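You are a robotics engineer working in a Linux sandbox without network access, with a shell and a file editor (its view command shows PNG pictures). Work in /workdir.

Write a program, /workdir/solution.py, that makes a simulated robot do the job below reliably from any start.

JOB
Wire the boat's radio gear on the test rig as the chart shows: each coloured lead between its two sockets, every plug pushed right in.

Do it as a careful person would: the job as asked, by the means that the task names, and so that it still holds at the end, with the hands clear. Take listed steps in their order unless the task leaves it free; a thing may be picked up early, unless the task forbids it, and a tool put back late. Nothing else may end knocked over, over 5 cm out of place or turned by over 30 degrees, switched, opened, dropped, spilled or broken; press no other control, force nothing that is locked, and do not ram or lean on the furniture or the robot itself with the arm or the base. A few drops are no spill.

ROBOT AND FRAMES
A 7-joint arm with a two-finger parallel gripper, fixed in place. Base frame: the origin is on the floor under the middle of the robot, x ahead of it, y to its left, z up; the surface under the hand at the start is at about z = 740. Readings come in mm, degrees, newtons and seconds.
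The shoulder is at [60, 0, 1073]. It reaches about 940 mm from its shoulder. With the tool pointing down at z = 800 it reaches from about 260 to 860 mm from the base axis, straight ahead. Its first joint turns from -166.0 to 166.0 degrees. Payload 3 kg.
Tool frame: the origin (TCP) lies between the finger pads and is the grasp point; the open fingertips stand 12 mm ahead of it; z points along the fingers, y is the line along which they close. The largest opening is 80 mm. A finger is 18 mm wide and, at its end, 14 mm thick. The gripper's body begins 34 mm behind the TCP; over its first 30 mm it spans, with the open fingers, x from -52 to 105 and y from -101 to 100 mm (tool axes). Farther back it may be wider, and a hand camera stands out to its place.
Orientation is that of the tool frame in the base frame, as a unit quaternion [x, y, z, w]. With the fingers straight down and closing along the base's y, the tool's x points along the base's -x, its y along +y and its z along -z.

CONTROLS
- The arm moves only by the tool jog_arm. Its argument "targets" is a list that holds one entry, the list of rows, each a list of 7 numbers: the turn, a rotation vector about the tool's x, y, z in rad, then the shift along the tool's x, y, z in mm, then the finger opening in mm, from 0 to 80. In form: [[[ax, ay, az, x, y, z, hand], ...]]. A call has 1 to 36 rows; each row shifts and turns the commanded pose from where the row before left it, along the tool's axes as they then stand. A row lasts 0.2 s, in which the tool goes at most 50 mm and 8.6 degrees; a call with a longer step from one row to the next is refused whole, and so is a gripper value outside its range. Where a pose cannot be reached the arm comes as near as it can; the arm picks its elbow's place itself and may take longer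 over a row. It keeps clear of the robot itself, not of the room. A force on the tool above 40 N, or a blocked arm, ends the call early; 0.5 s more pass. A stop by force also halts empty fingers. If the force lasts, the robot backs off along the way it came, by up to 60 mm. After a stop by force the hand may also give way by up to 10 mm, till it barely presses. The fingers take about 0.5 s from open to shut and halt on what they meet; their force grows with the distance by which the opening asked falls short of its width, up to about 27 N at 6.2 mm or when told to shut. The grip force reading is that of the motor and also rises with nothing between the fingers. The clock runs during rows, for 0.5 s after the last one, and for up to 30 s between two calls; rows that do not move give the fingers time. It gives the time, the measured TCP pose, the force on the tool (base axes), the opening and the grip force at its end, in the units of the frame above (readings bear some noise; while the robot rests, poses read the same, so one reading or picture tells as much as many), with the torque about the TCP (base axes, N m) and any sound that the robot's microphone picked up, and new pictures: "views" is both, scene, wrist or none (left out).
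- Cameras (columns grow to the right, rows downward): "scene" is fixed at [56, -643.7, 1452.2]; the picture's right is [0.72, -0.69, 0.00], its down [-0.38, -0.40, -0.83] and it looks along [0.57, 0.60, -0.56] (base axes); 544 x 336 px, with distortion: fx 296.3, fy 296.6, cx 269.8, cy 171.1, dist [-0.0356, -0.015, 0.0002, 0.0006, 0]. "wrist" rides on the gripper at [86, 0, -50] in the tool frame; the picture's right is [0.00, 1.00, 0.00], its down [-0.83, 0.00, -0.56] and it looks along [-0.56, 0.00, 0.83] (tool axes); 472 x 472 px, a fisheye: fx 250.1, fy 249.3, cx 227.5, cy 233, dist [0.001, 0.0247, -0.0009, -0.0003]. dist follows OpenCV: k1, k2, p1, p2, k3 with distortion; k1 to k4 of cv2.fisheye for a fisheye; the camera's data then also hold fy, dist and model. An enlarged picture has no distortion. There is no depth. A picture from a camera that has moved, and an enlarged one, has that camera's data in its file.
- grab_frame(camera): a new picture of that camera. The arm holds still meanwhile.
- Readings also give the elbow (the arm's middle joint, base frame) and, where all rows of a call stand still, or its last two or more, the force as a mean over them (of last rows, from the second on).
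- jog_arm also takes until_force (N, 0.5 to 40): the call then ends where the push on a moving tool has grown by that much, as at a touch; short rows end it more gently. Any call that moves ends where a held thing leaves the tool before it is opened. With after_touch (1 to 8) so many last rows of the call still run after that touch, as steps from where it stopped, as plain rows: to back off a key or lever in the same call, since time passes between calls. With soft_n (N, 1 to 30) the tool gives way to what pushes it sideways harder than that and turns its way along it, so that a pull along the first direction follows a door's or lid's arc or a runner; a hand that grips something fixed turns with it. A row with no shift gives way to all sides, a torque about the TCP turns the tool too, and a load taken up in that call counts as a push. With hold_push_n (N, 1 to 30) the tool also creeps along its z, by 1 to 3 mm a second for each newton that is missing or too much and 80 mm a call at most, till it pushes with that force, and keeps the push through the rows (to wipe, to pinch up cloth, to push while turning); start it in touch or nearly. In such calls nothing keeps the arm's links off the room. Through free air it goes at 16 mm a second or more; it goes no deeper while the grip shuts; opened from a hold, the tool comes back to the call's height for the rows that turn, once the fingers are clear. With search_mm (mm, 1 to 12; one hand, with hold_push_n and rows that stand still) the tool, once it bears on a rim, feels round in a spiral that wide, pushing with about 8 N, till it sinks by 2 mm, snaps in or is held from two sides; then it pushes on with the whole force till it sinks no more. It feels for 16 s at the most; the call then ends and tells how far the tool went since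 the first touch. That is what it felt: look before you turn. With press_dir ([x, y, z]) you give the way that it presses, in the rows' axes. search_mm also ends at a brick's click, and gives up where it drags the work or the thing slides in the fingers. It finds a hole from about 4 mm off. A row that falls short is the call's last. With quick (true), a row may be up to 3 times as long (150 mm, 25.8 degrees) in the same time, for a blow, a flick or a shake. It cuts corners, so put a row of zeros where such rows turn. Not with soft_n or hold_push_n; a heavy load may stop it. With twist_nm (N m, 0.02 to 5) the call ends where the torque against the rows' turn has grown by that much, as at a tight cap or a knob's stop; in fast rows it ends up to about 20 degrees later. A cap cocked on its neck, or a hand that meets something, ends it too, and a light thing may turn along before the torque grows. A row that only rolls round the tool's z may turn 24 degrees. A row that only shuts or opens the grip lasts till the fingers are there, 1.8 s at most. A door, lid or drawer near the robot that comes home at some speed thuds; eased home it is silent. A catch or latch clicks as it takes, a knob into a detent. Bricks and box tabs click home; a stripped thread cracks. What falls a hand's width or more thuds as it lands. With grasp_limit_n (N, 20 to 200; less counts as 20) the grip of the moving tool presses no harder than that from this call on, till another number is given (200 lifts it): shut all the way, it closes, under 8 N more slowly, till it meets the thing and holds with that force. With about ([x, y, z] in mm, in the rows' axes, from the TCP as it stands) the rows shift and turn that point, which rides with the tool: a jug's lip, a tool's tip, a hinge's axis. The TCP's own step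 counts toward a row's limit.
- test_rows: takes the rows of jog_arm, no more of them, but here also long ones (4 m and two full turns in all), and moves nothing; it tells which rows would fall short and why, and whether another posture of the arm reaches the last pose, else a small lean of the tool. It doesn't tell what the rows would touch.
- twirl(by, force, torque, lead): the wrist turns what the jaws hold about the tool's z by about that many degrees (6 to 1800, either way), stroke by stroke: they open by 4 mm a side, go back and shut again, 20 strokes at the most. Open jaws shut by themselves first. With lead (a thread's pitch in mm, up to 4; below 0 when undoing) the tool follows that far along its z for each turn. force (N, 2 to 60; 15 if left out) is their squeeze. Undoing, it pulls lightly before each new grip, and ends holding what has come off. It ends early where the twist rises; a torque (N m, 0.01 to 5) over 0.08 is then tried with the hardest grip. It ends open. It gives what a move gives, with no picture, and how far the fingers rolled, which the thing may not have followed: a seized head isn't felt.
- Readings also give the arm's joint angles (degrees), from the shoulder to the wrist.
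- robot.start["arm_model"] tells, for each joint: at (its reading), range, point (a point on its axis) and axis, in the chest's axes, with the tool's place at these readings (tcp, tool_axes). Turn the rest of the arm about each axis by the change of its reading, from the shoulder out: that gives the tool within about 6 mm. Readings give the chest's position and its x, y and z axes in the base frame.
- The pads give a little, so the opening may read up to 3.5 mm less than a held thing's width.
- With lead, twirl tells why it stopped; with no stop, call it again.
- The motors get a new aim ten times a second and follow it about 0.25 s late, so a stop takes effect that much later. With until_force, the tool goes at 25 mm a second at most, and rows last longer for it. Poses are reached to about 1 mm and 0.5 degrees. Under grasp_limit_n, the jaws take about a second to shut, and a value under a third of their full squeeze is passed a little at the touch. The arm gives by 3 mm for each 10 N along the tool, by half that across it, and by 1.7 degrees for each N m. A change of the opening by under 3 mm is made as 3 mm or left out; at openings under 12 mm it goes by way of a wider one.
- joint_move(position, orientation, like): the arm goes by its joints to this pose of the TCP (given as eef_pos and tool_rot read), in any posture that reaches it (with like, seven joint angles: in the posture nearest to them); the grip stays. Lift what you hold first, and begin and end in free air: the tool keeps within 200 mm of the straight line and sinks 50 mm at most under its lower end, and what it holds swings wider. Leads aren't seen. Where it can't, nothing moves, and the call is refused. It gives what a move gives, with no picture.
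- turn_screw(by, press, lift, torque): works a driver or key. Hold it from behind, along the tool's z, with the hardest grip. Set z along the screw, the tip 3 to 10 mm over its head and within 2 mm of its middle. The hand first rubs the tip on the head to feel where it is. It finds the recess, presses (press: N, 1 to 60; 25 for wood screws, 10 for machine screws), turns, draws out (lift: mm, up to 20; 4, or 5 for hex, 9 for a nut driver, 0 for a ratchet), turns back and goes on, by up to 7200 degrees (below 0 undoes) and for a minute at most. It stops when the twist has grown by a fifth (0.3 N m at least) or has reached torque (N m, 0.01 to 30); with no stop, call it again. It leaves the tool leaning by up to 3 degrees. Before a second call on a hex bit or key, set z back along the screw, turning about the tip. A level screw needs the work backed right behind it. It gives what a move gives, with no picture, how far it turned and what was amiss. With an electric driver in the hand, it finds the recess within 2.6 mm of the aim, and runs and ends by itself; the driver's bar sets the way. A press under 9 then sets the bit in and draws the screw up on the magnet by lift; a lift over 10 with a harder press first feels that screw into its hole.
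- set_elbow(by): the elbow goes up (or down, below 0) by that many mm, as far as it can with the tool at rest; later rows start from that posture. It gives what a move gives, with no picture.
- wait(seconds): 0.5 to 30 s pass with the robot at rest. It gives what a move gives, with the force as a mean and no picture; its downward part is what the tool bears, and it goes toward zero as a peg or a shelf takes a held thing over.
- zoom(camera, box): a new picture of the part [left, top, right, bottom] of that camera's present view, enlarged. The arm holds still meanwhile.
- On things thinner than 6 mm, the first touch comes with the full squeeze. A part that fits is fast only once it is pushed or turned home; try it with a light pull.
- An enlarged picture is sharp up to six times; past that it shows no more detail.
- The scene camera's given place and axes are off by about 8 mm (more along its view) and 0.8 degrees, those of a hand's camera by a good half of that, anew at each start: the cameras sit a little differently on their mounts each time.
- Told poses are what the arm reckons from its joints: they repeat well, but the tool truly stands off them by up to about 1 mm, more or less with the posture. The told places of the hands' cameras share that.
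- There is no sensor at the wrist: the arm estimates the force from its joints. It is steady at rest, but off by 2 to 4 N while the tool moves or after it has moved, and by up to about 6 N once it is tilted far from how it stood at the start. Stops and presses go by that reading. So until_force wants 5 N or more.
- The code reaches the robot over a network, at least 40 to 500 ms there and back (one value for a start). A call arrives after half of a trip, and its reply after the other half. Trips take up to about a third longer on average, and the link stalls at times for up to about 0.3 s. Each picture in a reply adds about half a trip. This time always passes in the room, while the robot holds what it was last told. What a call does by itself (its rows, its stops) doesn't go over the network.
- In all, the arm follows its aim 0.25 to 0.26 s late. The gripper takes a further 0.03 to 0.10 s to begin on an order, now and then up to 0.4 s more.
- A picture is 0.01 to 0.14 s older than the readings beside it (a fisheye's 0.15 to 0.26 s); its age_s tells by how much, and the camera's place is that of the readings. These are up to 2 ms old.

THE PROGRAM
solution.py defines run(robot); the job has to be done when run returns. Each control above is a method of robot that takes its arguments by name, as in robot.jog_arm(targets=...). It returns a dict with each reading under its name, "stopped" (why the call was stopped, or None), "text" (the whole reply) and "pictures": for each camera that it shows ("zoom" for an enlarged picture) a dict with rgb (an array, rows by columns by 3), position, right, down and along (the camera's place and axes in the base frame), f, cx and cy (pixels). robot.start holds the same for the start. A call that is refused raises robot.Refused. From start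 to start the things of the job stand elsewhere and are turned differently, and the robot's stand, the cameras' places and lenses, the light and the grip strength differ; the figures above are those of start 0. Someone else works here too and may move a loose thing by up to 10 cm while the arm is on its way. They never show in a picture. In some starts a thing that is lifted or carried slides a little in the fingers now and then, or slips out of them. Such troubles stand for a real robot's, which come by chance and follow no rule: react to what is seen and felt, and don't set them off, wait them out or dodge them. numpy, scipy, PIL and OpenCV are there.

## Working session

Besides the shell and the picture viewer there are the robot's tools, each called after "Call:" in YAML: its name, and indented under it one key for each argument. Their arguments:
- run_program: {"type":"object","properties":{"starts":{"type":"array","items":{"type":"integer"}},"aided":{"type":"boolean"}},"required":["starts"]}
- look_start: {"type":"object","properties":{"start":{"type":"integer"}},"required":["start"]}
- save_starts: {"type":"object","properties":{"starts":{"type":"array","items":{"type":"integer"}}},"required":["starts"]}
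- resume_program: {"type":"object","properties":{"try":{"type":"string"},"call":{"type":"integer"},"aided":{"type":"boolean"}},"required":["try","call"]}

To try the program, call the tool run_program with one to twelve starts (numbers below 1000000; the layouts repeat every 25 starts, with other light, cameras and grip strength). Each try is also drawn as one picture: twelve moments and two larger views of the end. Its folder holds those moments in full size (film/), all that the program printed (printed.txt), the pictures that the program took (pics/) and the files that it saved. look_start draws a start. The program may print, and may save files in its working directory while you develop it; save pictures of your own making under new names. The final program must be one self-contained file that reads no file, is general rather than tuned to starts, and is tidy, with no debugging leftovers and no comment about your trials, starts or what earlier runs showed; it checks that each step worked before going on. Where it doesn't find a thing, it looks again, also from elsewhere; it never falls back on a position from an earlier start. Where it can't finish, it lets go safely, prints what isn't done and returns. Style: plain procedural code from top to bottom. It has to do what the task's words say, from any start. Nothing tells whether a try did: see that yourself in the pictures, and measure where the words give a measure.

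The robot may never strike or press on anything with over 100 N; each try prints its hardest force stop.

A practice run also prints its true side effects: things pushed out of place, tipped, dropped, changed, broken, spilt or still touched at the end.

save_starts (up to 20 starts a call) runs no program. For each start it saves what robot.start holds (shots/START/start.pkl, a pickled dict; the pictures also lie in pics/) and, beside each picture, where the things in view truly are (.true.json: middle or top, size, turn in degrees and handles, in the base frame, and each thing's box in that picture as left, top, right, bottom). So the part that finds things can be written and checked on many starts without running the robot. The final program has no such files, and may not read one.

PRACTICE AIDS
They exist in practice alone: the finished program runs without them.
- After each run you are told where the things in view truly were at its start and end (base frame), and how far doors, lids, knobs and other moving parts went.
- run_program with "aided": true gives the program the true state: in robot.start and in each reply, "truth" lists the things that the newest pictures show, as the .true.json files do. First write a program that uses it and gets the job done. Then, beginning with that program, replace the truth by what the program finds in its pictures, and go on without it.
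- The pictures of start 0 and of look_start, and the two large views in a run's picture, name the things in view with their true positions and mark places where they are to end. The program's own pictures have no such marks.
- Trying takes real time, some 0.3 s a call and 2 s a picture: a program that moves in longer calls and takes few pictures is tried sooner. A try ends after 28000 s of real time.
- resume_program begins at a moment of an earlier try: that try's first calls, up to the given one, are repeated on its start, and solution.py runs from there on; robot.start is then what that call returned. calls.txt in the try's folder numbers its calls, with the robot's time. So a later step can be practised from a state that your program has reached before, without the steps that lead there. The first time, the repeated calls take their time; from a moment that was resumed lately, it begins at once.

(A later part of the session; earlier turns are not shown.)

```bash
cd /workdir; ls; cat runs/027_start60/notes.txt | head -80; echo ------; head -60 runs/027_start102/notes.txt
```

```text
an.py
build.sh
chart.py
cl.py
clean.py
clean.sh
cq.py
cq2.py
cs.pkl
cs.py
dv.py
e1.py
e2.py
e3.py
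e4.py
ev.sh
fp.py
fr.py
gp.py
gv.py
hues.py
hv.py
hv2.py
lib0.py
mo.py
mont.py
nt.sh
old
ov.py
pics
pitch.py
pv.py
rigs.json
runs
rv.py
sh_.sh
shots
solution.py
src
start0
sv.py
t1.py
t10.py
t2.py
t3.py
t4.py
t5.py
t6.py
t7.py
t8.py
t9.py
tv.py
v
wh.py
wv.py
wv2.py
wv3.py
[4|3] spot 0 4.7
[8|6] spot -55 8.9
[12|9] front 10.1
[24|20] spot 0 10.3
[28|23] front 10.1
[40|34] spot 0 5.8
[44|37] front 9.9
------
[4|3] spot 0 10.4
[8|6] front 10.2
[16|14] rig [477.2 642.7   0. ] 45.03 762.5 mount [ 0.34 -1.46  5.68 -0.13 -0.09  0.27] 47 0.32
[33|30] SCENE [] r79(-123,-5,-1|0.79)(-126,-57,-3|0.77) y78 w79(-105,-181,8|0.78)(-98,-234,5|0.78) o79(-47,-135,7|0.65)(-39,-187,9|0.67) b79(-117,-545,-5|0.77)(-121,-597,-6|0.74) g79(-53,-360,-29|0.72)(-80,-406,-27|0.63)
[33|30] cross orange white 7 0.87 0.07
[33|30] cross orange white 7 0.87 0.07
[33|30] cross orange white 7 0.87 0.07
[33|30] cross orange white 7 0.87 0.07
[33|30] cross orange white 7 0.87 0.07
[33|30] PLAN r4.3:wyor y5.3:wroy w3.3:wog o4.2:wgo b3.0:gb g2.8:bg
[37|32] cord blue 2 [-249. -554.  741.] 81 1.0 1.0 0.0
[41|32] skim 0.0 1.1
[42|32] pinch [ 0.2  0.3 -0.4] 2.3
[44|32] lay True 2.1 [-331. -450.  757.] 90
[56|40] SCENE [] r79(-123,-5,-1|0.78)(-127,-58,-3|0.77) y78 w79(-104,-182,8|0.77)(-98,-235,6|0.79) o79(-47,-135,8|0.65)(-39,-187,9|0.66) b79(-208,-394,21|0.70)(-206,-470,14|0.71) g79(-52,-362,-29|0.72)(-80,-407,-29|0.65)
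[56|40] cross orange white 7 0.92 0.04
[56|40] cross orange white 7 0.92 0.04
[56|40] cross orange white 7 0.92 0.04
[56|40] cross orange white 7 0.92 0.04
[56|40] cross orange white 7 0.92 0.04
[56|40] PLAN r4.3:wyor y5.3:wroy w3.3:wog o4.2:wgo b1.2:g g1.8:g
[60|42] cord green 2 [-180. -316.  741.] 53 1.0 1.0 0.0
[64|42] skim 0.0 1.0
[65|42] pinch [-0.4 -0.1 -0.4] 2.3
[67|42] lay True 1.6 [-331. -560.  757.] 90
[79|50] SCENE [] r79(-123,-5,-1|0.79)(-127,-58,-2|0.77) y78 w79(-105,-182,8|0.79)(-99,-234,6|0.78) o79(-48,-136,7|0.64)(-39,-187,9|0.66) b79(-208,-394,20|0.71)(-206,-470,14|0.70) g79(-204,-529,-6|0.68)(-205,-623,-19|0.64)
[79|50] cross orange white 7 0.83 0.14
[79|50] cross orange white 7 0.83 0.14
[79|50] cross orange white 7 0.83 0.14
[79|50] cross orange white 7 0.83 0.14
[79|50] cross orange white 7 0.83 0.14
[79|50] PLAN r4.3:wyor y5.2:wroy w2.3:wo o3.2:wo b0.2: g0.7:
[83|52] close blue 2 [ 1.1 -0.1  0.6] [17. -1.  0.] 20 [0.73, 0.73, 0.49]
[86|52] grip False [0.3 0.6 0.4] 12.0 44.0 stretch 488 [ 17. -11.   0.]
[88|52] push [ 7.5 -0.8 -0.7]  12.0 [0.5, 0.7, 0.0]  stretch 647
[89|52] push [ 7.5 -0.9 -0.7]  12.0 None  stretch 647
[91|52] failed True 12.0
[94|52] SETBACK blue
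[103|60] SCENE [] r79(-123,-5,-2|0.78)(-127,-57,-2|0.77) y78 w79(-104,-182,7|0.77)(-99,-234,5|0.79) o79(-46,-136,7|0.64)(-40,-187,10|0.67) b79(-207,-394,19|0.71)(-187,-478,-3|0.70) g79(-204,-530,-6|0.67)(-204,-623,-18|0.63)
[103|60] cross orange white 8 0.89 0.05
[103|60] cross orange white 8 0.89 0.05
[103|60] cross orange white 8 0.89 0.05
[103|60] cross orange white 8 0.89 0.05
[103|60] cross orange white 8 0.89 0.05
[103|60] PLAN r4.3:wyor y5.3:wroy w2.3:wo o3.2:wo b0.2: g0.7:
[107|62] close blue 2 [0.8 0.6 1. ] [16. -2.  0.] 19 [0.74, 0.74, 0.5]
[110|62] grip False [ 0.2 -0.2 -0.3] 12.0 43.7 stretch 488 [ 16. -12.   0.]
[112|62] push [ 8.2 -1.1 -1.1]  12.0 [0.9, 0.9, 0.4]  stretch 647
[115|62] push [ 7.2 -0.8 -1. ]  12.0 [0.8, 0.9, 0.0]  stretch 647
[116|62] push [ 7.3 -0.7 -1.1]  12.0 None  stretch 647
[118|62] failed True 12.0
[121|62] SETBACK blue
[130|70] SCENE [] r79(-124,-5,-2|0.78)(-128,-57,-2|0.77) y78 w79(-105,-182,6|0.76)(-98,-234,5|0.79) o79(-48,-135,7|0.64)(-39,-187,9|0.66) b79(-205,-393,21|0.70)(-178,-479,-2|0.68) g79(-205,-529,-4|0.67)(-205,-622,-18|0.63)
[130|70] cross orange white 8 0.87 0.06
[130|70] cross orange white 8 0.87 0.06
[130|70] cross orange white 8 0.87 0.06
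[130|70] cross orange white 8 0.87 0.06
[130|70] cross orange white 8 0.87 0.06
[130|70] PLAN r4.3:wyor y5.2:wroy w2.3:wo o3.3:wo b1.2:b g0.7:
[134|72] close green 2 [1.3 0.5 0.7] [-5. -1. -0.] -4 [0.73, 0.73, 0.47]
```

```bash
cd /workdir; cat src/a_base.py
```

```text
"""Wire the radio gear on the test rig as its chart shows.

Lengths are in mm, angles in degrees. Once the rig is found, everything is reckoned in the rig's frame:
x runs into the socket faces, y to the left from the battery's socket, z up from the floor.
"""
from itertools import permutations
from types import SimpleNamespace

import cv2
import numpy as np
from scipy.optimize import least_squares
from scipy.spatial.transform import Rotation

SOCKET_NAMES = ["battery", "motor", "controller power", "controller drive", "controller signal",
                "receiver ch 1", "receiver ch 2", "receiver ch 3", "receiver ch 4", "servo", "lamp", "horn"]
SOCKET_Y = -np.array([0, 72, 140, 176, 212, 274, 310, 346, 382, 440, 494, 548.0])
CHART = {"red": (0, 2), "yellow": (1, 3), "white": (4, 6), "orange": (5, 9), "blue": (7, 10), "green": (8, 11)}
COLOUR_AT = {socket: colour for colour, sockets in CHART.items() for socket in sockets}
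BENCH_Z = 740.0
SOCKET_RISE = 23.0
MAX_STRETCH = 711.0
MIN_RADIUS = 280.0
UP = np.array([0.0, 0.0, 1.0])


# ---------------------------------------------------------------- geometry

def turned(yaw, pitch=0.0, roll=0.0):
    """Axes whose x heads along yaw, is raised by pitch, and is rolled about."""
    return Rotation.from_euler("ZYX", [yaw, -pitch, roll], degrees=True).as_matrix()


def tool_axes(yaw, pitch=0.0, roll=0.0):
    """Fingers down and swung forward by pitch, with the hand's camera behind them looking along yaw."""
    return turned(yaw, pitch, roll) @ np.diag([-1.0, 1.0, -1.0])


def direction(heading):
    return turned(heading)[:, 0]


def heading_of(vector):
    return np.degrees(np.arctan2(vector[1], vector[0]))


def wrap(angle):
    return (angle + 180.0) % 360.0 - 180.0


def flat_grid(xs, ys, z):
    x, y = np.meshgrid(xs, ys, indexing="ij")
    return np.stack([x, y, np.full_like(x, z, dtype=float)], -1)


def project(cam, points):
    """Pixels at which a picture shows these points."""
    v = (points - cam.place) @ cam.axes
    r = np.hypot(v[..., 0], v[..., 1]) + 1e-9
    if cam.fisheye is None:
        scale = 1.0 / np.maximum(v[..., 2], 1e-3)
    else:
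        t = np.arctan2(r, v[..., 2])
        scale = t * np.polyval(cam.fisheye, t * t) / r
    return v[..., :2] * scale[..., None] * cam.focal + cam.centre


def sample(cam, image, points):
    """The values of a picture (or a map of its size) at a 2-D array of points."""
    uv = project(cam, points).astype(np.float32)
    return cv2.remap(image, uv[..., 0], uv[..., 1], cv2.INTER_LINEAR)


def remounted(cam, error):
    """A camera shifted (mm) and turned (degrees) along its own axes."""
    axes = cam.axes @ Rotation.from_rotvec(error[3:], degrees=True).as_matrix()
    return SimpleNamespace(**{**vars(cam), "place": cam.place + cam.axes @ error[:3], "axes": axes})


# ---------------------------------------------------------------- the arm

def tool_pose(job):
    """The measured TCP and tool axes."""
    axes = Rotation.from_quat(job.reading["tool_rot"]).as_matrix()
    return job.frame.T @ (np.array(job.reading["eef_pos"]) - job.origin), job.frame.T @ axes


def camera(job, reply):
    """The hand camera's picture in a reply, placed with the mounting error found so far."""
    pic = reply["pictures"].get("zoom") or reply["pictures"]["wrist"]
    fisheye = np.r_[pic["dist"][::-1], 1.0] if pic.get("model") == "fisheye" else None
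    cam = SimpleNamespace(rgb=pic["rgb"], fisheye=fisheye, gap=job.reading["finger_gap"], tool=tool_pose(job),
                          focal=np.array([pic["f"], pic.get("fy", pic["f"])]), centre=np.array([pic["cx"], pic["cy"]]),
                          place=job.frame.T @ (pic["position"] - job.origin),
                          axes=job.frame.T @ np.array([pic["right"], pic["down"], pic["along"]]).T)
    return remounted(cam, job.mount)


def rows_between(start, end, opening, step):
    (p0, r0), (p1, r1) = start, end
    turn = Rotation.from_matrix(r0.T @ r1).as_rotvec()
    n = int(max(1, np.ceil(np.linalg.norm(p1 - p0) / step), np.ceil(np.degrees(np.linalg.norm(turn)) / 7.0)))
    shifts = [(r0 @ Rotation.from_rotvec(turn * i / n).as_matrix()).T @ (p1 - p0) / n for i in range(n)]
    return [[*map(float, turn / n), *map(float, shift), float(opening)] for shift in shifts]


def move(job, *poses, opening=None, step=35.0, rest=0, look=False, pressing=False, **options):
    """Go through the poses in straight lines. True if the tool arrived."""
    job.opening = job.opening if opening is None else opening
    rows = []
    for pose in poses:
        rows += rows_between(job.aim, pose, job.opening, step)
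        job.aim = pose
    rows += [[0.0] * 6 + [float(job.opening)]] * max(rest, 2 * look)
    job.heard = ""
    while rows:
        part, rows = rows[:36], rows[36:]
        job.reading = job.robot.jog_arm(targets=[part], views="wrist" if look and not rows else "none", **options)
        job.heard += str(job.reading.get("heard", ""))
        if job.reading["stopped"]:
            job.aim = tool_pose(job)
            return False
    if pressing:
        return True
    (p, r), (aim_p, aim_r) = tool_pose(job), job.aim
    lag = Rotation.from_matrix(aim_r.T @ r).as_rotvec()
    arrived = np.linalg.norm(p - aim_p) < 3.0 and np.degrees(np.linalg.norm(lag)) < 2.0
    trust = 0.3 if arrived else 1.0
    job.aim = aim_p + trust * (p - aim_p), aim_r @ Rotation.from_rotvec(trust * lag).as_matrix()
    return arrived


def view_from(job, *poses, opening=None):
    """Move, and give the hand camera's picture from where the tool came to rest."""
    move(job, *poses, opening=opening, look=True)
    if "wrist" in job.reading.get("pictures", {}) and not job.reading["stopped"]:
        return camera(job, job.reading)
    return camera(job, job.robot.grab_frame(camera="wrist"))


def shift_frame(job, origin, yaw):
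    """Go on in the frame that has this origin and heading in the present one."""
    axes = turned(yaw)
    job.aim = axes.T @ (job.aim[0] - origin), axes.T @ job.aim[1]
    job.origin, job.frame = job.origin + job.frame @ origin, job.frame @ axes


def shoulder(job):
    return job.frame.T @ (job.shoulder - job.origin)


def stretch(job, pose):
    """How far the wrist is from the shoulder with the tool in this pose."""
    to_flange = pose[0] - 207.0 * pose[1][:, 2] - shoulder(job)
    along = to_flange @ pose[1][:, 2]
    return np.hypot(along, np.sqrt(max(to_flange @ to_flange - along ** 2, 0.0)) - 88.0)


# ---------------------------------------------------------------- finding the rig

FACINGS = np.arange(-180, 180, 15)


def ring_spots(cam):
    """The dark spots that a picture shows at the sockets' height, and how like a socket each is for every facing."""
    grey, span = cam.rgb.min(2).astype(np.float32), np.arange(-900, 900, 1.5)
    grid = cam.place * [1, 1, 0] + flat_grid(span, span, BENCH_Z + SOCKET_RISE)
    flat = sample(cam, grey, grid)
    pits = (flat > 0) & (flat <= cv2.erode(flat, np.ones((3, 3)))) & (cv2.dilate(flat, np.ones((7, 7))) > flat + 20)
    holes = grid[pits][:30000]
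    on, off = np.radians(np.arange(0, 360, 30)), np.radians([-10, 20, 55, 90, 125, 160, 190])
    probes = np.r_[np.zeros(4), 5.8 * np.exp(1j * on), 11.0 * np.exp(1j * off)]
    pattern = np.r_[np.zeros(4), np.ones(len(on)), np.zeros(len(off))]
    pattern = (pattern - pattern.mean()) / np.linalg.norm(pattern - pattern.mean())
    match = np.zeros((len(FACINGS), len(holes)))
    for k, yaw in enumerate(FACINGS if len(holes) else []):
        seen = sample(cam, grey, holes[:, None] + np.outer(probes.real, direction(yaw - 90)) - np.outer(probes.imag, UP))
        seen -= seen.mean(1, keepdims=True)
        match[k] = seen @ pattern / (np.linalg.norm(seen, axis=1) + 20) * ((holes - cam.place) @ direction(yaw) > 100)
    return holes * [1, 1, 0], match


def spot_rig(views):
    """Find the row of ringed sockets in these pictures: (score, battery socket's place, heading)."""
    holes, matches = zip(*map(ring_spots, views))
    holes, spans = np.vstack(holes), SOCKET_Y[:, None] - SOCKET_Y
    best = 0.0, None, None
    for yaw, match in zip(FACINGS, np.hstack(matches)):
        good = [k for k in np.argsort(-match)[:50] if match[k] > 0.4]
        spots, right = holes[good], direction(yaw - 90)
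        for a, b in permutations(spots, 2):
            span = np.linalg.norm(b - a)
            if span < 100 or (b - a) @ right < 0.98 * span:
                continue
            for i, j in np.argwhere(abs(spans - span) < 0.06 * span):
                row = a + np.outer(spans[i], (b - a) / spans[i, j])
                off_row = np.linalg.norm(row[:, None] - spots, axis=2)
                score = (match[good] * np.exp(-(off_row / 5) ** 2)).max(1).sum()
                if score > best[0]:
                    battery = (row[0] + row[-1]) / 2 + (b - a) / span * SOCKET_Y[-1] / 2
                    best = score, battery, wrap(heading_of(b - a) + 90)
    return best


def look_for_rig(job, pose):
    """Go to a pose, and look for the sockets in three enlarged parts of the view."""
    move(job, pose, rest=2)
    boxes = [[left, 145, left + 166, 311] for left in (0, 152, 304)]
    return spot_rig([camera(job, job.robot.zoom(camera="wrist", box=box)) for box in boxes])


def find_rig(job, lookout):
    """Look round from a place in the base frame till the sockets are seen, then check from in front of them."""
    for turn in (0, -55, 55):
        place = job.frame.T @ (lookout - job.origin)
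        score, origin, yaw = look_for_rig(job, (place, tool_axes(heading_of(place - shoulder(job)) + turn, 25)))
        note("spot", turn, round(score, 1))
        if score > 5.0 and 450 < (origin - shoulder(job)) @ direction(yaw) < 900:
            shift_frame(job, origin, yaw)
            score, origin, yaw = look_for_rig(job, (np.array([-200, SOCKET_Y[5], BENCH_Z + 230]), tool_axes(0, 20)))
            note("front", round(score, 1))
            if score > 7.0:
                shift_frame(job, origin, yaw)
                return True
    return False


def find_ring(cam, guess, reach):
    """The pixel at the middle of the socket ring near a point of the rig's face, or None."""
    grain = 0.3
    half = int(10.5 / grain)
    down, across = np.mgrid[-half:half + 1, -half:half + 1] * grain
    radius = np.hypot(down, across)
    ring = (np.clip((radius - 2.9) / 0.8, 0, 1) * np.clip((8.8 - radius) / 0.8, 0, 1)).astype(np.float32)
    used = ((radius < 10.5) & (down > -8.7)).astype(np.float32)
    slack = int(reach / grain)
    down, across = np.mgrid[-half - slack:half + slack + 1, -half - slack:half + slack + 1] * grain
    face = sample(cam, cam.rgb.min(2).astype(np.float32), guess - np.stack([0 * down, across, down], -1))
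    match = np.nan_to_num(cv2.matchTemplate(face, ring, cv2.TM_CCOEFF_NORMED, mask=used), posinf=0, neginf=0)
    j, i = np.unravel_index(match.argmax(), match.shape)
    if not 0.86 < match[j, i] <= 1.0 or min(i, j) == 0 or max(i, j) == 2 * slack:
        return None
    fine = [(a - c) / (2 * (a - 2 * b + c) - 1e-9) for a, b, c in (match[j, i - 1:i + 2], match[j - 1:j + 2, i])]
    return project(cam, guess - grain * np.array([0, i + fine[0] - slack, j + fine[1] - slack]))


def measure_rig(job):
    """See the sockets from several sides, and solve for the rig's place and the camera's mounting error."""
    job.mount = np.zeros(6)
    views = [view_from(job, (np.array([x, y, BENCH_Z + z]), tool_axes(yaw, pitch, roll)), opening=80)
             for x, y, z, yaw, pitch, roll in [(-120, -270, 110, -45, 0, 0), (-110, -100, 100, -10, 10, 12),
                                               (-70, -90, 70, 0, 15, 0), (-70, -270, 70, 0, 15, 0),
                                               (-90, -300, 110, 0, -15, 0), (-120, -300, 110, 45, 0, 0),
                                               (-110, -430, 110, 10, 10, -12), (-70, -440, 80, 0, 15, 0)]]

    def sockets(fit):
        return fit[:3] + np.outer(SOCKET_Y, turned(fit[3])[:, 1])

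    def misfit(fit, seen):
        cams, places = [remounted(cam, fit[4:]) for cam in views], sockets(fit)
        off = [(project(cams[v], places[k]) - pixel) * np.linalg.norm(places[k] - cams[v].place) / cams[v].focal / 0.3
               for v, k, pixel in seen]
        return np.r_[np.ravel(off), fit[4:7] / 4.0, fit[7:] / 0.5, (fit[2] - BENCH_Z - SOCKET_RISE) / 0.3]

    fit = np.r_[0, 0, BENCH_Z + SOCKET_RISE, np.zeros(7)]
    for reach in (15, 6, 4):
        seen = [(v, k, find_ring(remounted(cam, fit[4:]), place, reach)) for v, cam in enumerate(views)
                for k, place in enumerate(sockets(fit)) if np.linalg.norm(place - cam.place) < 290]
        seen = [s for s in seen if s[2] is not None]
        if len(seen) < 16:
            return False
        result = least_squares(misfit, fit, args=(seen,), loss="soft_l1")
        fit = result.x
    job.mount, job.socket_z, job.bench = fit[4:], fit[2], fit[2] - SOCKET_RISE
    shift_frame(job, fit[:3] * [1, 1, 0], fit[3])
    note("rig", job.origin.round(1), np.degrees(np.arctan2(job.frame[1, 0], job.frame[0, 0])).round(2), fit[2].round(1), "mount", fit[4:].round(2), len(seen), (0.3 * np.std(result.fun)).round(2))
    return np.median(abs(result.fun)) < 2.0


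def new_job(robot):
    start = robot.start
    job = SimpleNamespace(robot=robot, reading=start, origin=np.zeros(3), frame=np.eye(3), mount=np.zeros(6),
                          opening=80.0, heard="", bench=BENCH_Z, socket_z=BENCH_Z + SOCKET_RISE,
                          plugged=set(), right_in=set(), misses={colour: [] for colour in CHART},
                          moves=dict.fromkeys(CHART, 0), tugs=dict.fromkeys(CHART, 0), setbacks=dict.fromkeys(CHART, 0),
                          shoulder=np.array(start["chest position"]) + start["arm_model"]["point"][0])
    job.aim = tool_pose(job)
    return job
```

```bash
cd /workdir; cat src/b_see.py
```

```text
# ---------------------------------------------------------------- seeing leads

# Hue (degrees, from and to) and strength of each lead's tint against the bench, in log red/green and blue/green.
HUES = {"red": (-10, 25, 1.5), "orange": (-57, -10, 1.15), "yellow": (-100, -57, 1.2),
        "green": (-165, -105, 0.65), "blue": (76, 135, 0.8)}
PLUG_HALF = np.array([11.0, 6.5, 6.5])
PLUG_LENGTH = 32.0
LEAD_LENGTH = 314.0
STEP = 4.0
NO_LINE = np.zeros((0, 3))


def tints(cam):
    """Log red/green, log blue/green and log brightness of every pixel."""
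    light = np.log(cv2.GaussianBlur(cam.rgb.astype(np.float32), (0, 0), 0.6) + 6.0)
    return np.dstack([light[..., 0] - light[..., 1], light[..., 2] - light[..., 1], light.max(2)])


def bench_tint(job, cam):
    """The tint of the bench below the camera of a wide picture."""
    below = cam.place * [1, 1, 0] + flat_grid(np.arange(-40, 100, 5.0), np.arange(-100, 100, 5.0), job.bench)
    return np.median(sample(cam, tints(cam), below).reshape(-1, 3), 0)


def colour_maps(job, cam):
    """For each lead, how much of its colour (0 to 1) every pixel has; and where the bare bench shows."""
    if not hasattr(cam, "maps"):
        ground = job.shaded_tint if cam.fisheye is None else bench_tint(job, cam)
        red, blue, bright = np.moveaxis(tints(cam) - ground, 2, 0)
        red = red + 0.2 * bright
        hue, strength = np.degrees(np.arctan2(blue, red)), np.hypot(red, blue)
        cam.maps = {name: np.clip(strength / full, 0, 1) * np.clip(np.minimum(hue - low, high - hue) / 4 + 0.5, 0, 1)
                    for name, (low, high, full) in HUES.items()}
        neutral = np.clip((0.34 - np.hypot(red - 0.22, blue - 0.19)) / 0.06, 0, 1)
        pale = np.clip(red + blue + 0.15 * bright, 0, None) * neutral
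        width = int(0.25 * cam.focal[0]) | 1
        sheen = np.minimum(cv2.morphologyEx(cv2.blur(pale, (5, 5)), cv2.MORPH_OPEN, np.ones((width, width))), 0.3)
        cam.maps["white"] = np.clip((pale - sheen) / (0.55 - 0.7 * sheen), 0, 1)
        cam.strength = strength
        cam.bare = ((np.hypot(red - 0.02, blue - 0.03) < 0.17) & (bright > -1.2)).astype(np.float32)
    return cam.maps


def plug_edges():
    """Short pieces of the plug's rounded edges and of the sides of its sleeve, in the plug's own frame."""
    rounding, unit, pieces = 1.3, np.eye(3), []
    core = PLUG_HALF - rounding
    for k, count in enumerate((7, 4, 4)):
        for u in (unit[k - 1], -unit[k - 1]):
            for v in (unit[k - 2], -unit[k - 2]):
                pieces += [((u + v + unit[k] * t) * core, unit[k], u, v, rounding, 2 * core[k] / count)
                           for t in (np.arange(count) + 0.5) * 2 / count - 1]
    for x, radius in ((-14.0, 3.4), (-17.0, 3.0), (-20.0, 2.6), (-23.5, 1.8)):
        pieces += [(unit[0] * x, unit[0], side, side, radius, 3.0) for side in (unit[1], -unit[1])]
    return [np.array(column) for column in zip(*pieces)]


PLUG_EDGES = plug_edges()


def outline_match(cam, colour_map, places, axes):
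    """For each plug pose, how well its outline runs along the border of that colour (up to 1)."""
    points, along, face_a, face_b, radius, length = PLUG_EDGES
    sight = points - np.einsum("nji,nj->ni", axes, cam.place - places)[:, None]
    out = np.cross(along, sight / np.linalg.norm(sight, axis=2, keepdims=True))
    size = np.linalg.norm(out, axis=2) + 1e-9
    out *= (np.sign((out * (face_a + face_b)).sum(2)) / size)[..., None]
    weight = size * length * ((out * face_a).sum(2) > 0) * ((out * face_b).sum(2) > 0)
    edge = places[:, None] + (points + out * radius[:, None]) @ axes.transpose(0, 2, 1)
    out = out @ axes.transpose(0, 2, 1)
    pixel = np.linalg.norm(cam.place - places[0]) / cam.focal[0]
    step = sum(sample(cam, colour_map, edge - out * d) - sample(cam, colour_map, edge + out * d)
               for d in (1.3 * pixel, 0.6 + 1.5 * pixel, 2.6)) / 3
    return (step * weight).sum(1) / weight.sum(1)


def fit_plug(job, views, colour, place, axes, spread, rounds=12, count=160):
    """The plug pose near a guess that best fits these pictures: (place, axes, match).

    spread gives the guess's uncertainty along the plug's axes and in yaw, pitch and roll.
    """
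    spread, dice = np.array(spread, float), np.random.default_rng(0)

    def rate(change):
        turn = Rotation.from_euler("ZYX", change[:, 3:] * [1, -1, 1], degrees=True).as_matrix()
        poses = place + change[:, :3] @ axes.T, axes @ turn
        return *poses, np.mean([outline_match(cam, colour_maps(job, cam)[colour], *poses) for cam in views], 0)

    mean, cov = np.zeros(6), np.eye(6)
    for _ in range(rounds):
        trials = dice.multivariate_normal(mean, cov, count)
        merit = rate(trials * spread)[2] - 0.004 * (trials ** 2).sum(1)
        best = trials[np.argsort(-merit)[:count // 7]]
        mean, cov = best.mean(0), 0.2 * cov + 0.8 * (best - mean).T @ (best - mean) / len(best)
    return [values[0] for values in rate(mean[None] * spread)]


def seen_at(job, views, colour, points):
    """How much of a lead's colour the nearest of these pictures shows at a 2-D array of points."""
    centres = np.array([cam.place[:2] + [50, 0] for cam in views])
    nearest = np.linalg.norm(points[..., None, :2] - centres, axis=-1).argmin(-1)
    values = np.zeros(points.shape[:2], np.float32)
    for k in np.unique(nearest):
        values[nearest == k] = sample(views[k], colour_maps(job, views[k])[colour], points)[nearest == k]
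    return values


def covered(job, views, colours, points):
    """The share of these points at which any of the colours shows."""
    return np.mean(np.max([seen_at(job, views, colour, points) for colour in colours], 0) > 0.55)


def trace_cord(job, views, colour, start, heading, steps):
    """Follow a cord from a point on it, down to the bench and along it: its points, a STEP apart."""
    points, heading, hidden = [start], np.radians(heading), 0
    bends, ahead = np.radians(np.arange(-42, 43, 6.0)), np.array([3.0, 5.0, 7.0, 10.0, 13.0, 16.0])
    for _ in range(steps):
        fall = min((points[-1][2] - job.bench - 2.0) / 16, 0.3)
        ways = np.stack([np.cos(heading + bends), np.sin(heading + bends), np.full_like(bends, -fall)], -1)
        seen = seen_at(job, views, colour, points[-1] + ways[:, None] * ahead[:, None])
        merit = seen @ [0.2, 0.2, 0.2, 0.15, 0.15, 0.1] - 0.15 * abs(bends)
        heading += bends[merit.argmax()]
        points.append(points[-1] + STEP * ways[merit.argmax()])
        hidden = hidden + 1 if merit.max() < 0.2 else 0
        if hidden > 6:
            break
    return np.array(points[:len(points) - hidden])


def cord_from(job, views, plug, steps):
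    """A lead's points from the nose of a lying plug on."""
    body = plug.place + np.outer(PLUG_HALF[0] - np.arange(0, PLUG_LENGTH + 1, STEP), direction(plug.yaw))
    return np.r_[body[:-1], trace_cord(job, views, plug.colour, body[-1] - 3 * UP, plug.yaw + 180, steps)]


def on_bench(job, points):
    x, y = points[..., 0], points[..., 1]
    on_rig = (x > RIG_BLOCKS[0][0]) & (y > RIG_BLOCKS[0][2]) & (y < RIG_BLOCKS[0][3])
    return (height_at(job, points) < job.bench + 20) & (y > -690) & (y < 260) & ~on_rig


def plugs_in(job, cam, colour):
    """The plugs of one colour that a picture shows lying on the bench."""
    colour_map, z = colour_maps(job, cam)[colour], job.bench + PLUG_HALF[2]
    grid = cam.place * [1, 1, 0] + flat_grid(np.arange(-140, 250, 2.0), np.arange(-180, 180, 2.0), z)
    flat = sample(cam, colour_map, grid)
    blob = cv2.GaussianBlur(flat, (0, 0), 2.2) - 0.7 * cv2.blur(flat, (25, 25))
    peaks = (blob > 0.28) & (blob >= cv2.dilate(blob, np.ones((9, 9)))) & on_bench(job, grid)
    turns = np.array([turned(yaw) for yaw in range(0, 360, 12)])
    shifts = flat_grid([-3.0, 0.0, 3.0], [-3.0, 0.0, 3.0], 0.0).reshape(-1, 3)
    body = flat_grid(np.arange(-8, 9, 2.0), np.arange(-4.5, 5, 1.5), 0.0)
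    found = []
    for peak in grid[peaks][np.argsort(-blob[peaks])[:5]]:
        places, axes = peak + np.tile(shifts, (len(turns), 1)), np.repeat(turns, len(shifts), 0)
        k = outline_match(cam, colour_map, places, axes).argmax()
        fits = [fit_plug(job, [cam], colour, places[k], axes[k] @ turned(flip), [2.5, 1.5, 0, 8, 0, 0], 5, 70)
                for flip in (0, 180)]
        place, axes, match = max(fits, key=lambda fit: fit[2])
        filled = np.mean(sample(cam, colour_map, place + body @ axes.T) > 0.35)
        plug = SimpleNamespace(colour=colour, place=place, yaw=heading_of(axes[:, 0]), pitch=0.0, match=match * filled)
        if match > 0.4 and filled > 0.55:
            plug.match *= 1.0 if len(cord_from(job, [cam], plug, 10)) > 14 else 0.6
            found.append(plug)
    return found


def longest_cord(job, views, colour):
    """The longest line of a colour on the bench, for a lead whose plugs can't be made out."""
    grid = flat_grid(np.arange(-440, 40, 2.0), np.arange(-690, 260, 2.0), job.bench + 2)
    flat = seen_at(job, views, colour, grid)
    ridge = cv2.GaussianBlur(flat, (0, 0), 0.8) - cv2.blur(flat, (9, 9))
    peaks = (ridge > 0.3) & (ridge >= cv2.dilate(ridge, np.ones((21, 21)))) & on_bench(job, grid)
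    headings = np.arange(0, 180, 10)
    star = np.array([np.outer(np.arange(-12, 13, 2.0), direction(heading)) for heading in headings])
    best = 0, NO_LINE
    for seed in grid[peaks][np.argsort(-ridge[peaks])[:10]]:
        heading = headings[seen_at(job, views, colour, seed + star).mean(1).argmax()]
        one_way = trace_cord(job, views, colour, seed, heading, int(LEAD_LENGTH / STEP))
        other_way = trace_cord(job, views, colour, seed, heading + 180, int(LEAD_LENGTH / STEP) - len(one_way))
        line = np.r_[one_way[:0:-1], other_way]
        plain = (seen_at(job, views, colour, line[None])[0] > 0.6) & on_bench(job, line)
        if plain.sum() > best[0] and plain.mean() > 0.5:
            best = plain.sum(), line
    return best[1]


# ---------------------------------------------------------------- room for the hand

MAP_X, MAP_Y = np.arange(-460, 200, 4.0), np.arange(-860, 400, 4.0)
# The rig's own shape, as blocks: x from and to, y from and to, height over the bench.
RIG_BLOCKS = [(-4, 100, -575, 40, 10), (1, 90, -570, 28, 45), (20, 80, -470, -115, 56),
              (16, 70, -570, -475, 76), (45, 100, -420, -365, 115)]


def map_obstacles(job, views):
    """Chart how high things may stand round the rig: space is free where the bench shows through it."""
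    clear = []
    for cam in views:
        colour_maps(job, cam)
        bulky = cv2.morphologyEx(1 - cam.bare, cv2.MORPH_OPEN, np.ones((3, 3)))
        leads = cv2.dilate((np.max(list(cam.maps.values()), 0) > 0.6).astype(np.float32), np.ones((3, 3)))
        solid = cv2.morphologyEx(bulky, cv2.MORPH_CLOSE, np.ones((3, 3)))
        solid = cv2.morphologyEx(solid, cv2.MORPH_OPEN, np.ones((25, 25)))
        clear.append(1 - np.maximum(solid, bulky * (1 - leads)))
    rise = np.full((len(MAP_X), len(MAP_Y)), 400.0)
    for z in np.arange(150, -1, -5.0):
        grid = flat_grid(MAP_X, MAP_Y, job.bench + z)
        rise[np.any([sample(cam, image, grid) > 0.9 for cam, image in zip(views, clear)], 0)] = z
    rise = cv2.morphologyEx(rise, cv2.MORPH_OPEN, np.ones((3, 3)))
    x, y, _ = np.moveaxis(flat_grid(MAP_X, MAP_Y, 0.0), 2, 0)
    rise[(x > -30) & (x < 125) & (y > -595) & (y < 60)] = 0
    rise = cv2.dilate(1.25 * rise, np.ones((4, 4)))
    for x0, x1, y0, y1, top in RIG_BLOCKS:
        rise[(x >= x0) & (x <= x1) & (y >= y0) & (y <= y1)] = top
    job.relief = job.bench + rise


def height_at(job, points):
    i = np.clip(np.rint((points[..., 0] - MAP_X[0]) / 4), 0, len(MAP_X) - 1).astype(int)
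    j = np.clip(np.rint((points[..., 1] - MAP_Y[0]) / 4), 0, len(MAP_Y) - 1).astype(int)
    return job.relief[i, j]


def hand_points():
    """Points on the underside of the hand's body and of its two cameras, in the tool's frame."""
    body = [(x, y, z) for y in np.linspace(-101, 101, 35) for x, z in
            ((-21, -34), (-10, -34), (0, -34), (10, -34), (21, -34), (-25, -55), (25, -55), (-29, -80), (29, -80))]
    cameras = [(x, y, z) for y in (-18, -9, 0, 9, 18) for x, z in
               ((-52, -46), (-41, -46), (-30, -46), (80, -58), (95, -49), (107, -68))]
    return np.array(body + cameras, float)


HAND = hand_points()


def finger_points(opening):
    return np.array([(x, side * (opening / 2 + y), z) for x in (-9, 0, 9) for side in (-1, 1)
                     for y, z in ((0, 12), (7, 12), (14, 12), (25, -22))], float)


def clearance(job, pose, opening):
    """The least height of the hand over the bench and over what stands on it (fingertips may be at the bench)."""
    place, axes = pose
    body, fingers = place + HAND @ axes.T, place + finger_points(opening) @ axes.T
    under = height_at(job, fingers)
    return min((body[:, 2] - np.maximum(height_at(job, body), job.bench + 12)).min(),
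               np.where(under > job.bench + 6, fingers[:, 2] - under, 99.0).min())


def can_take(job, pose, opening):
    """True if the arm reaches a pose, the wrist turns that far, and the hand has room there."""
    yaw = heading_of(-pose[1][:, 0])
    turns = abs(yaw) < 165 and abs(yaw - heading_of(pose[0] - shoulder(job))) < 140
    reaches = stretch(job, pose) < MAX_STRETCH and np.linalg.norm((job.origin + job.frame @ pose[0])[:2]) > MIN_RADIUS
    return turns and reaches and clearance(job, pose, opening) > 3.0


def shifted(pose, x=0.0, y=0.0, z=0.0):
    return pose[0] + [x, y, z], pose[1]


def way_to(job, goal, height):
    """Poses that take the hand up to at least this height over the bench, across and down to a goal."""
    here = job.aim
    turn = Rotation.from_matrix(here[1].T @ goal[1]).as_rotvec()
    for z in job.bench + np.arange(height, 260, 15):
        a, b = shifted(here, z=max(z - here[0][2], 0)), shifted(goal, z=max(z - goal[0][2], 0))
        across = [(a[0] + t * (b[0] - a[0]), here[1] @ Rotation.from_rotvec(t * turn).as_matrix())
                  for t in np.linspace(0, 1, 40)]
        if min(clearance(job, pose, job.opening) for pose in across) > 6.0:
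            break
    way = [pose for pose, end in ((a, here), (b, goal)) if pose[0][2] > end[0][2] + 0.5]
    return way + [goal]


def within_reach(job, pose):
    """A pose for looking, drawn toward the robot if it is too far off."""
    inward = (shoulder(job) - pose[0]) * [1, 1, 0]
    while stretch(job, pose) > MAX_STRETCH - 6:
        pose = shifted(pose, *(5 * inward / np.linalg.norm(inward)))
    return pose


# ---------------------------------------------------------------- surveying the bench

def look_down(job, spots):
    """Pictures from high over these spots of the bench, taken from the nearer end of their list."""
    if abs(spots[-1][1] - job.aim[0][1]) < abs(spots[0][1] - job.aim[0][1]):
        spots = spots[::-1]
    poses = [within_reach(job, (np.array([x, y, job.bench + 190]), tool_axes(0, -10))) for x, y in spots]
    if job.aim[0][2] < job.bench + 100:
        move(job, shifted(job.aim, z=job.bench + 110 - job.aim[0][2]))
    return [view_from(job, pose, opening=80) for pose in poses]


def seat_of(job, socket):
    """Where the middle of a plug is once it is right in."""
    return np.array([-PLUG_HALF[0], SOCKET_Y[socket], job.socket_z])


def looks_plugged(job, views, socket):
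    home = seat_of(job, socket)
    cam = min(views, key=lambda cam: np.linalg.norm(cam.place - home))
    place, _, match = fit_plug(job, [cam], COLOUR_AT[socket], home, np.eye(3), [3, 1, 0, 2, 0, 3], 5, 70)
    note("plugged", socket, (place - home)[:2].round(1), round(match, 2), quiet=(match > 0.45 and place[0] > -17) if socket in job.plugged else match < 0.4)
    return match > 0.4 and abs(place[0] - home[0]) < 6.0


def loose_plugs(job, views, colour, filled):
    """The plugs of a lead that are in no socket, from left to right."""
    lying_z = job.bench + PLUG_HALF[2]
    taken = [cam.place + (seat_of(job, k) - cam.place) * (cam.place[2] - lying_z) / (cam.place[2] - job.socket_z)
             for k in filled for cam in views]
    loose = []
    for plug in sorted((p for cam in views for p in plugs_in(job, cam, colour)), key=lambda p: -p.match):
        if plug.match > 0.36 and all(np.linalg.norm(plug.place - other) > 12 for other in taken):
            loose.append(plug)
            taken.append(plug.place)
    return sorted(loose[:2 - len(filled)], key=lambda p: -p.place[1])


def find_lead(job, views, colour):
    """A lead that isn't done: its empty sockets, loose plugs, and points with their distance from a loose end."""
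    filled = [k for k in CHART[colour] if k in job.plugged]
    plugs = loose_plugs(job, views, colour, filled)
    steps = int((LEAD_LENGTH - PLUG_LENGTH) / STEP)
    lines = sorted((cord_from(job, views, plug, steps) for plug in plugs), key=len, reverse=True) + [NO_LINE] * 2
    rest = lines[1][:int(LEAD_LENGTH / STEP) + 1 - len(lines[0])][::-1]
    cord = np.r_[lines[0], rest]
    arc = np.r_[STEP * np.arange(len(lines[0])), LEAD_LENGTH - STEP * np.arange(len(rest))[::-1]]
    if filled:
        sleeve = np.array([-PLUG_LENGTH, SOCKET_Y[filled[0]], job.socket_z])
        line = trace_cord(job, views, colour, sleeve, 180, steps)[::-1]
        if len(line) > 55 or not plugs:
            cord, arc = line, LEAD_LENGTH - PLUG_LENGTH - STEP * np.arange(len(line))[::-1]
    elif len(cord) < 55:
        line = longest_cord(job, views, colour)
        if len(line) > max(len(cord), 25):
            cord, arc = line, LEAD_LENGTH / 2 + STEP * (np.arange(len(line)) - len(line) / 2)
    return SimpleNamespace(colour=colour, filled=filled, empty=[k for k in CHART[colour] if k not in filled],
                           plugs=plugs, cord=cord, arc=arc)


def lies_under(job, views, lead, other):
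    """True if, where two leads' lines meet, it is the other lead's colour that shows."""
    a, b = (cv2.resize(each.cord, None, fx=1, fy=STEP) for each in (lead, other))
    i, j = np.nonzero(np.linalg.norm(a[:, None, :2] - b[:, :2], axis=2) < 1.5)
    if not len(i):
        return False
    cam = min(views, key=lambda cam: np.linalg.norm(cam.place - a[i[0]]))
    light = np.log(cam.rgb.astype(np.float32) + 6.0)
    tint = light - light.mean(2, keepdims=True)
    shown = sample(cam, tint, ((a[i] + b[j]) / 2)[None])[0].mean(0)
    own, others = (np.linalg.norm(np.median(sample(cam, tint, line[None])[0], 0) - shown) for line in (a, b))
    note("cross", lead.colour, other.colour, len(i), round(own, 2), round(others, 2), quiet=own < others)
    return others < own


def zoom_on(job, point, half):
    """An enlarged picture of what lies within half (mm) of a point."""
    (place, axes), lens = tool_pose(job), job.lens
    same = lens.tool[0] + lens.tool[1] @ axes.T @ (point - place)
    size = np.clip(half * lens.focal[0] / np.linalg.norm(same - lens.place), 40, 150)
    corner = np.clip(project(lens, same) - size, 0, np.array(lens.rgb.shape[1::-1]) - 2 * size - 1)
    return camera(job, job.robot.zoom(camera="wrist", box=[int(v) for v in (*corner, *(corner + 2 * size))]))


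def close_views(job, point, hover, opening):
    """Enlarged pictures of a point from one side and then from the hover pose, which together give its height."""
    sides = [shifted(hover, *(side * hover[1][:, 1] + rise * UP)) for rise in (0, 35) for side in (-90, 90)]
    sides = [pose for pose in sides if can_take(job, pose, opening)][:2]
    views = []
    for pose in sorted(sides, key=lambda pose: np.linalg.norm(pose[0] - job.aim[0]))[:1] + [hover]:
        move(job, *way_to(job, pose, 70), opening=opening, rest=2)
        views.append(zoom_on(job, point, 42))
    return views
```

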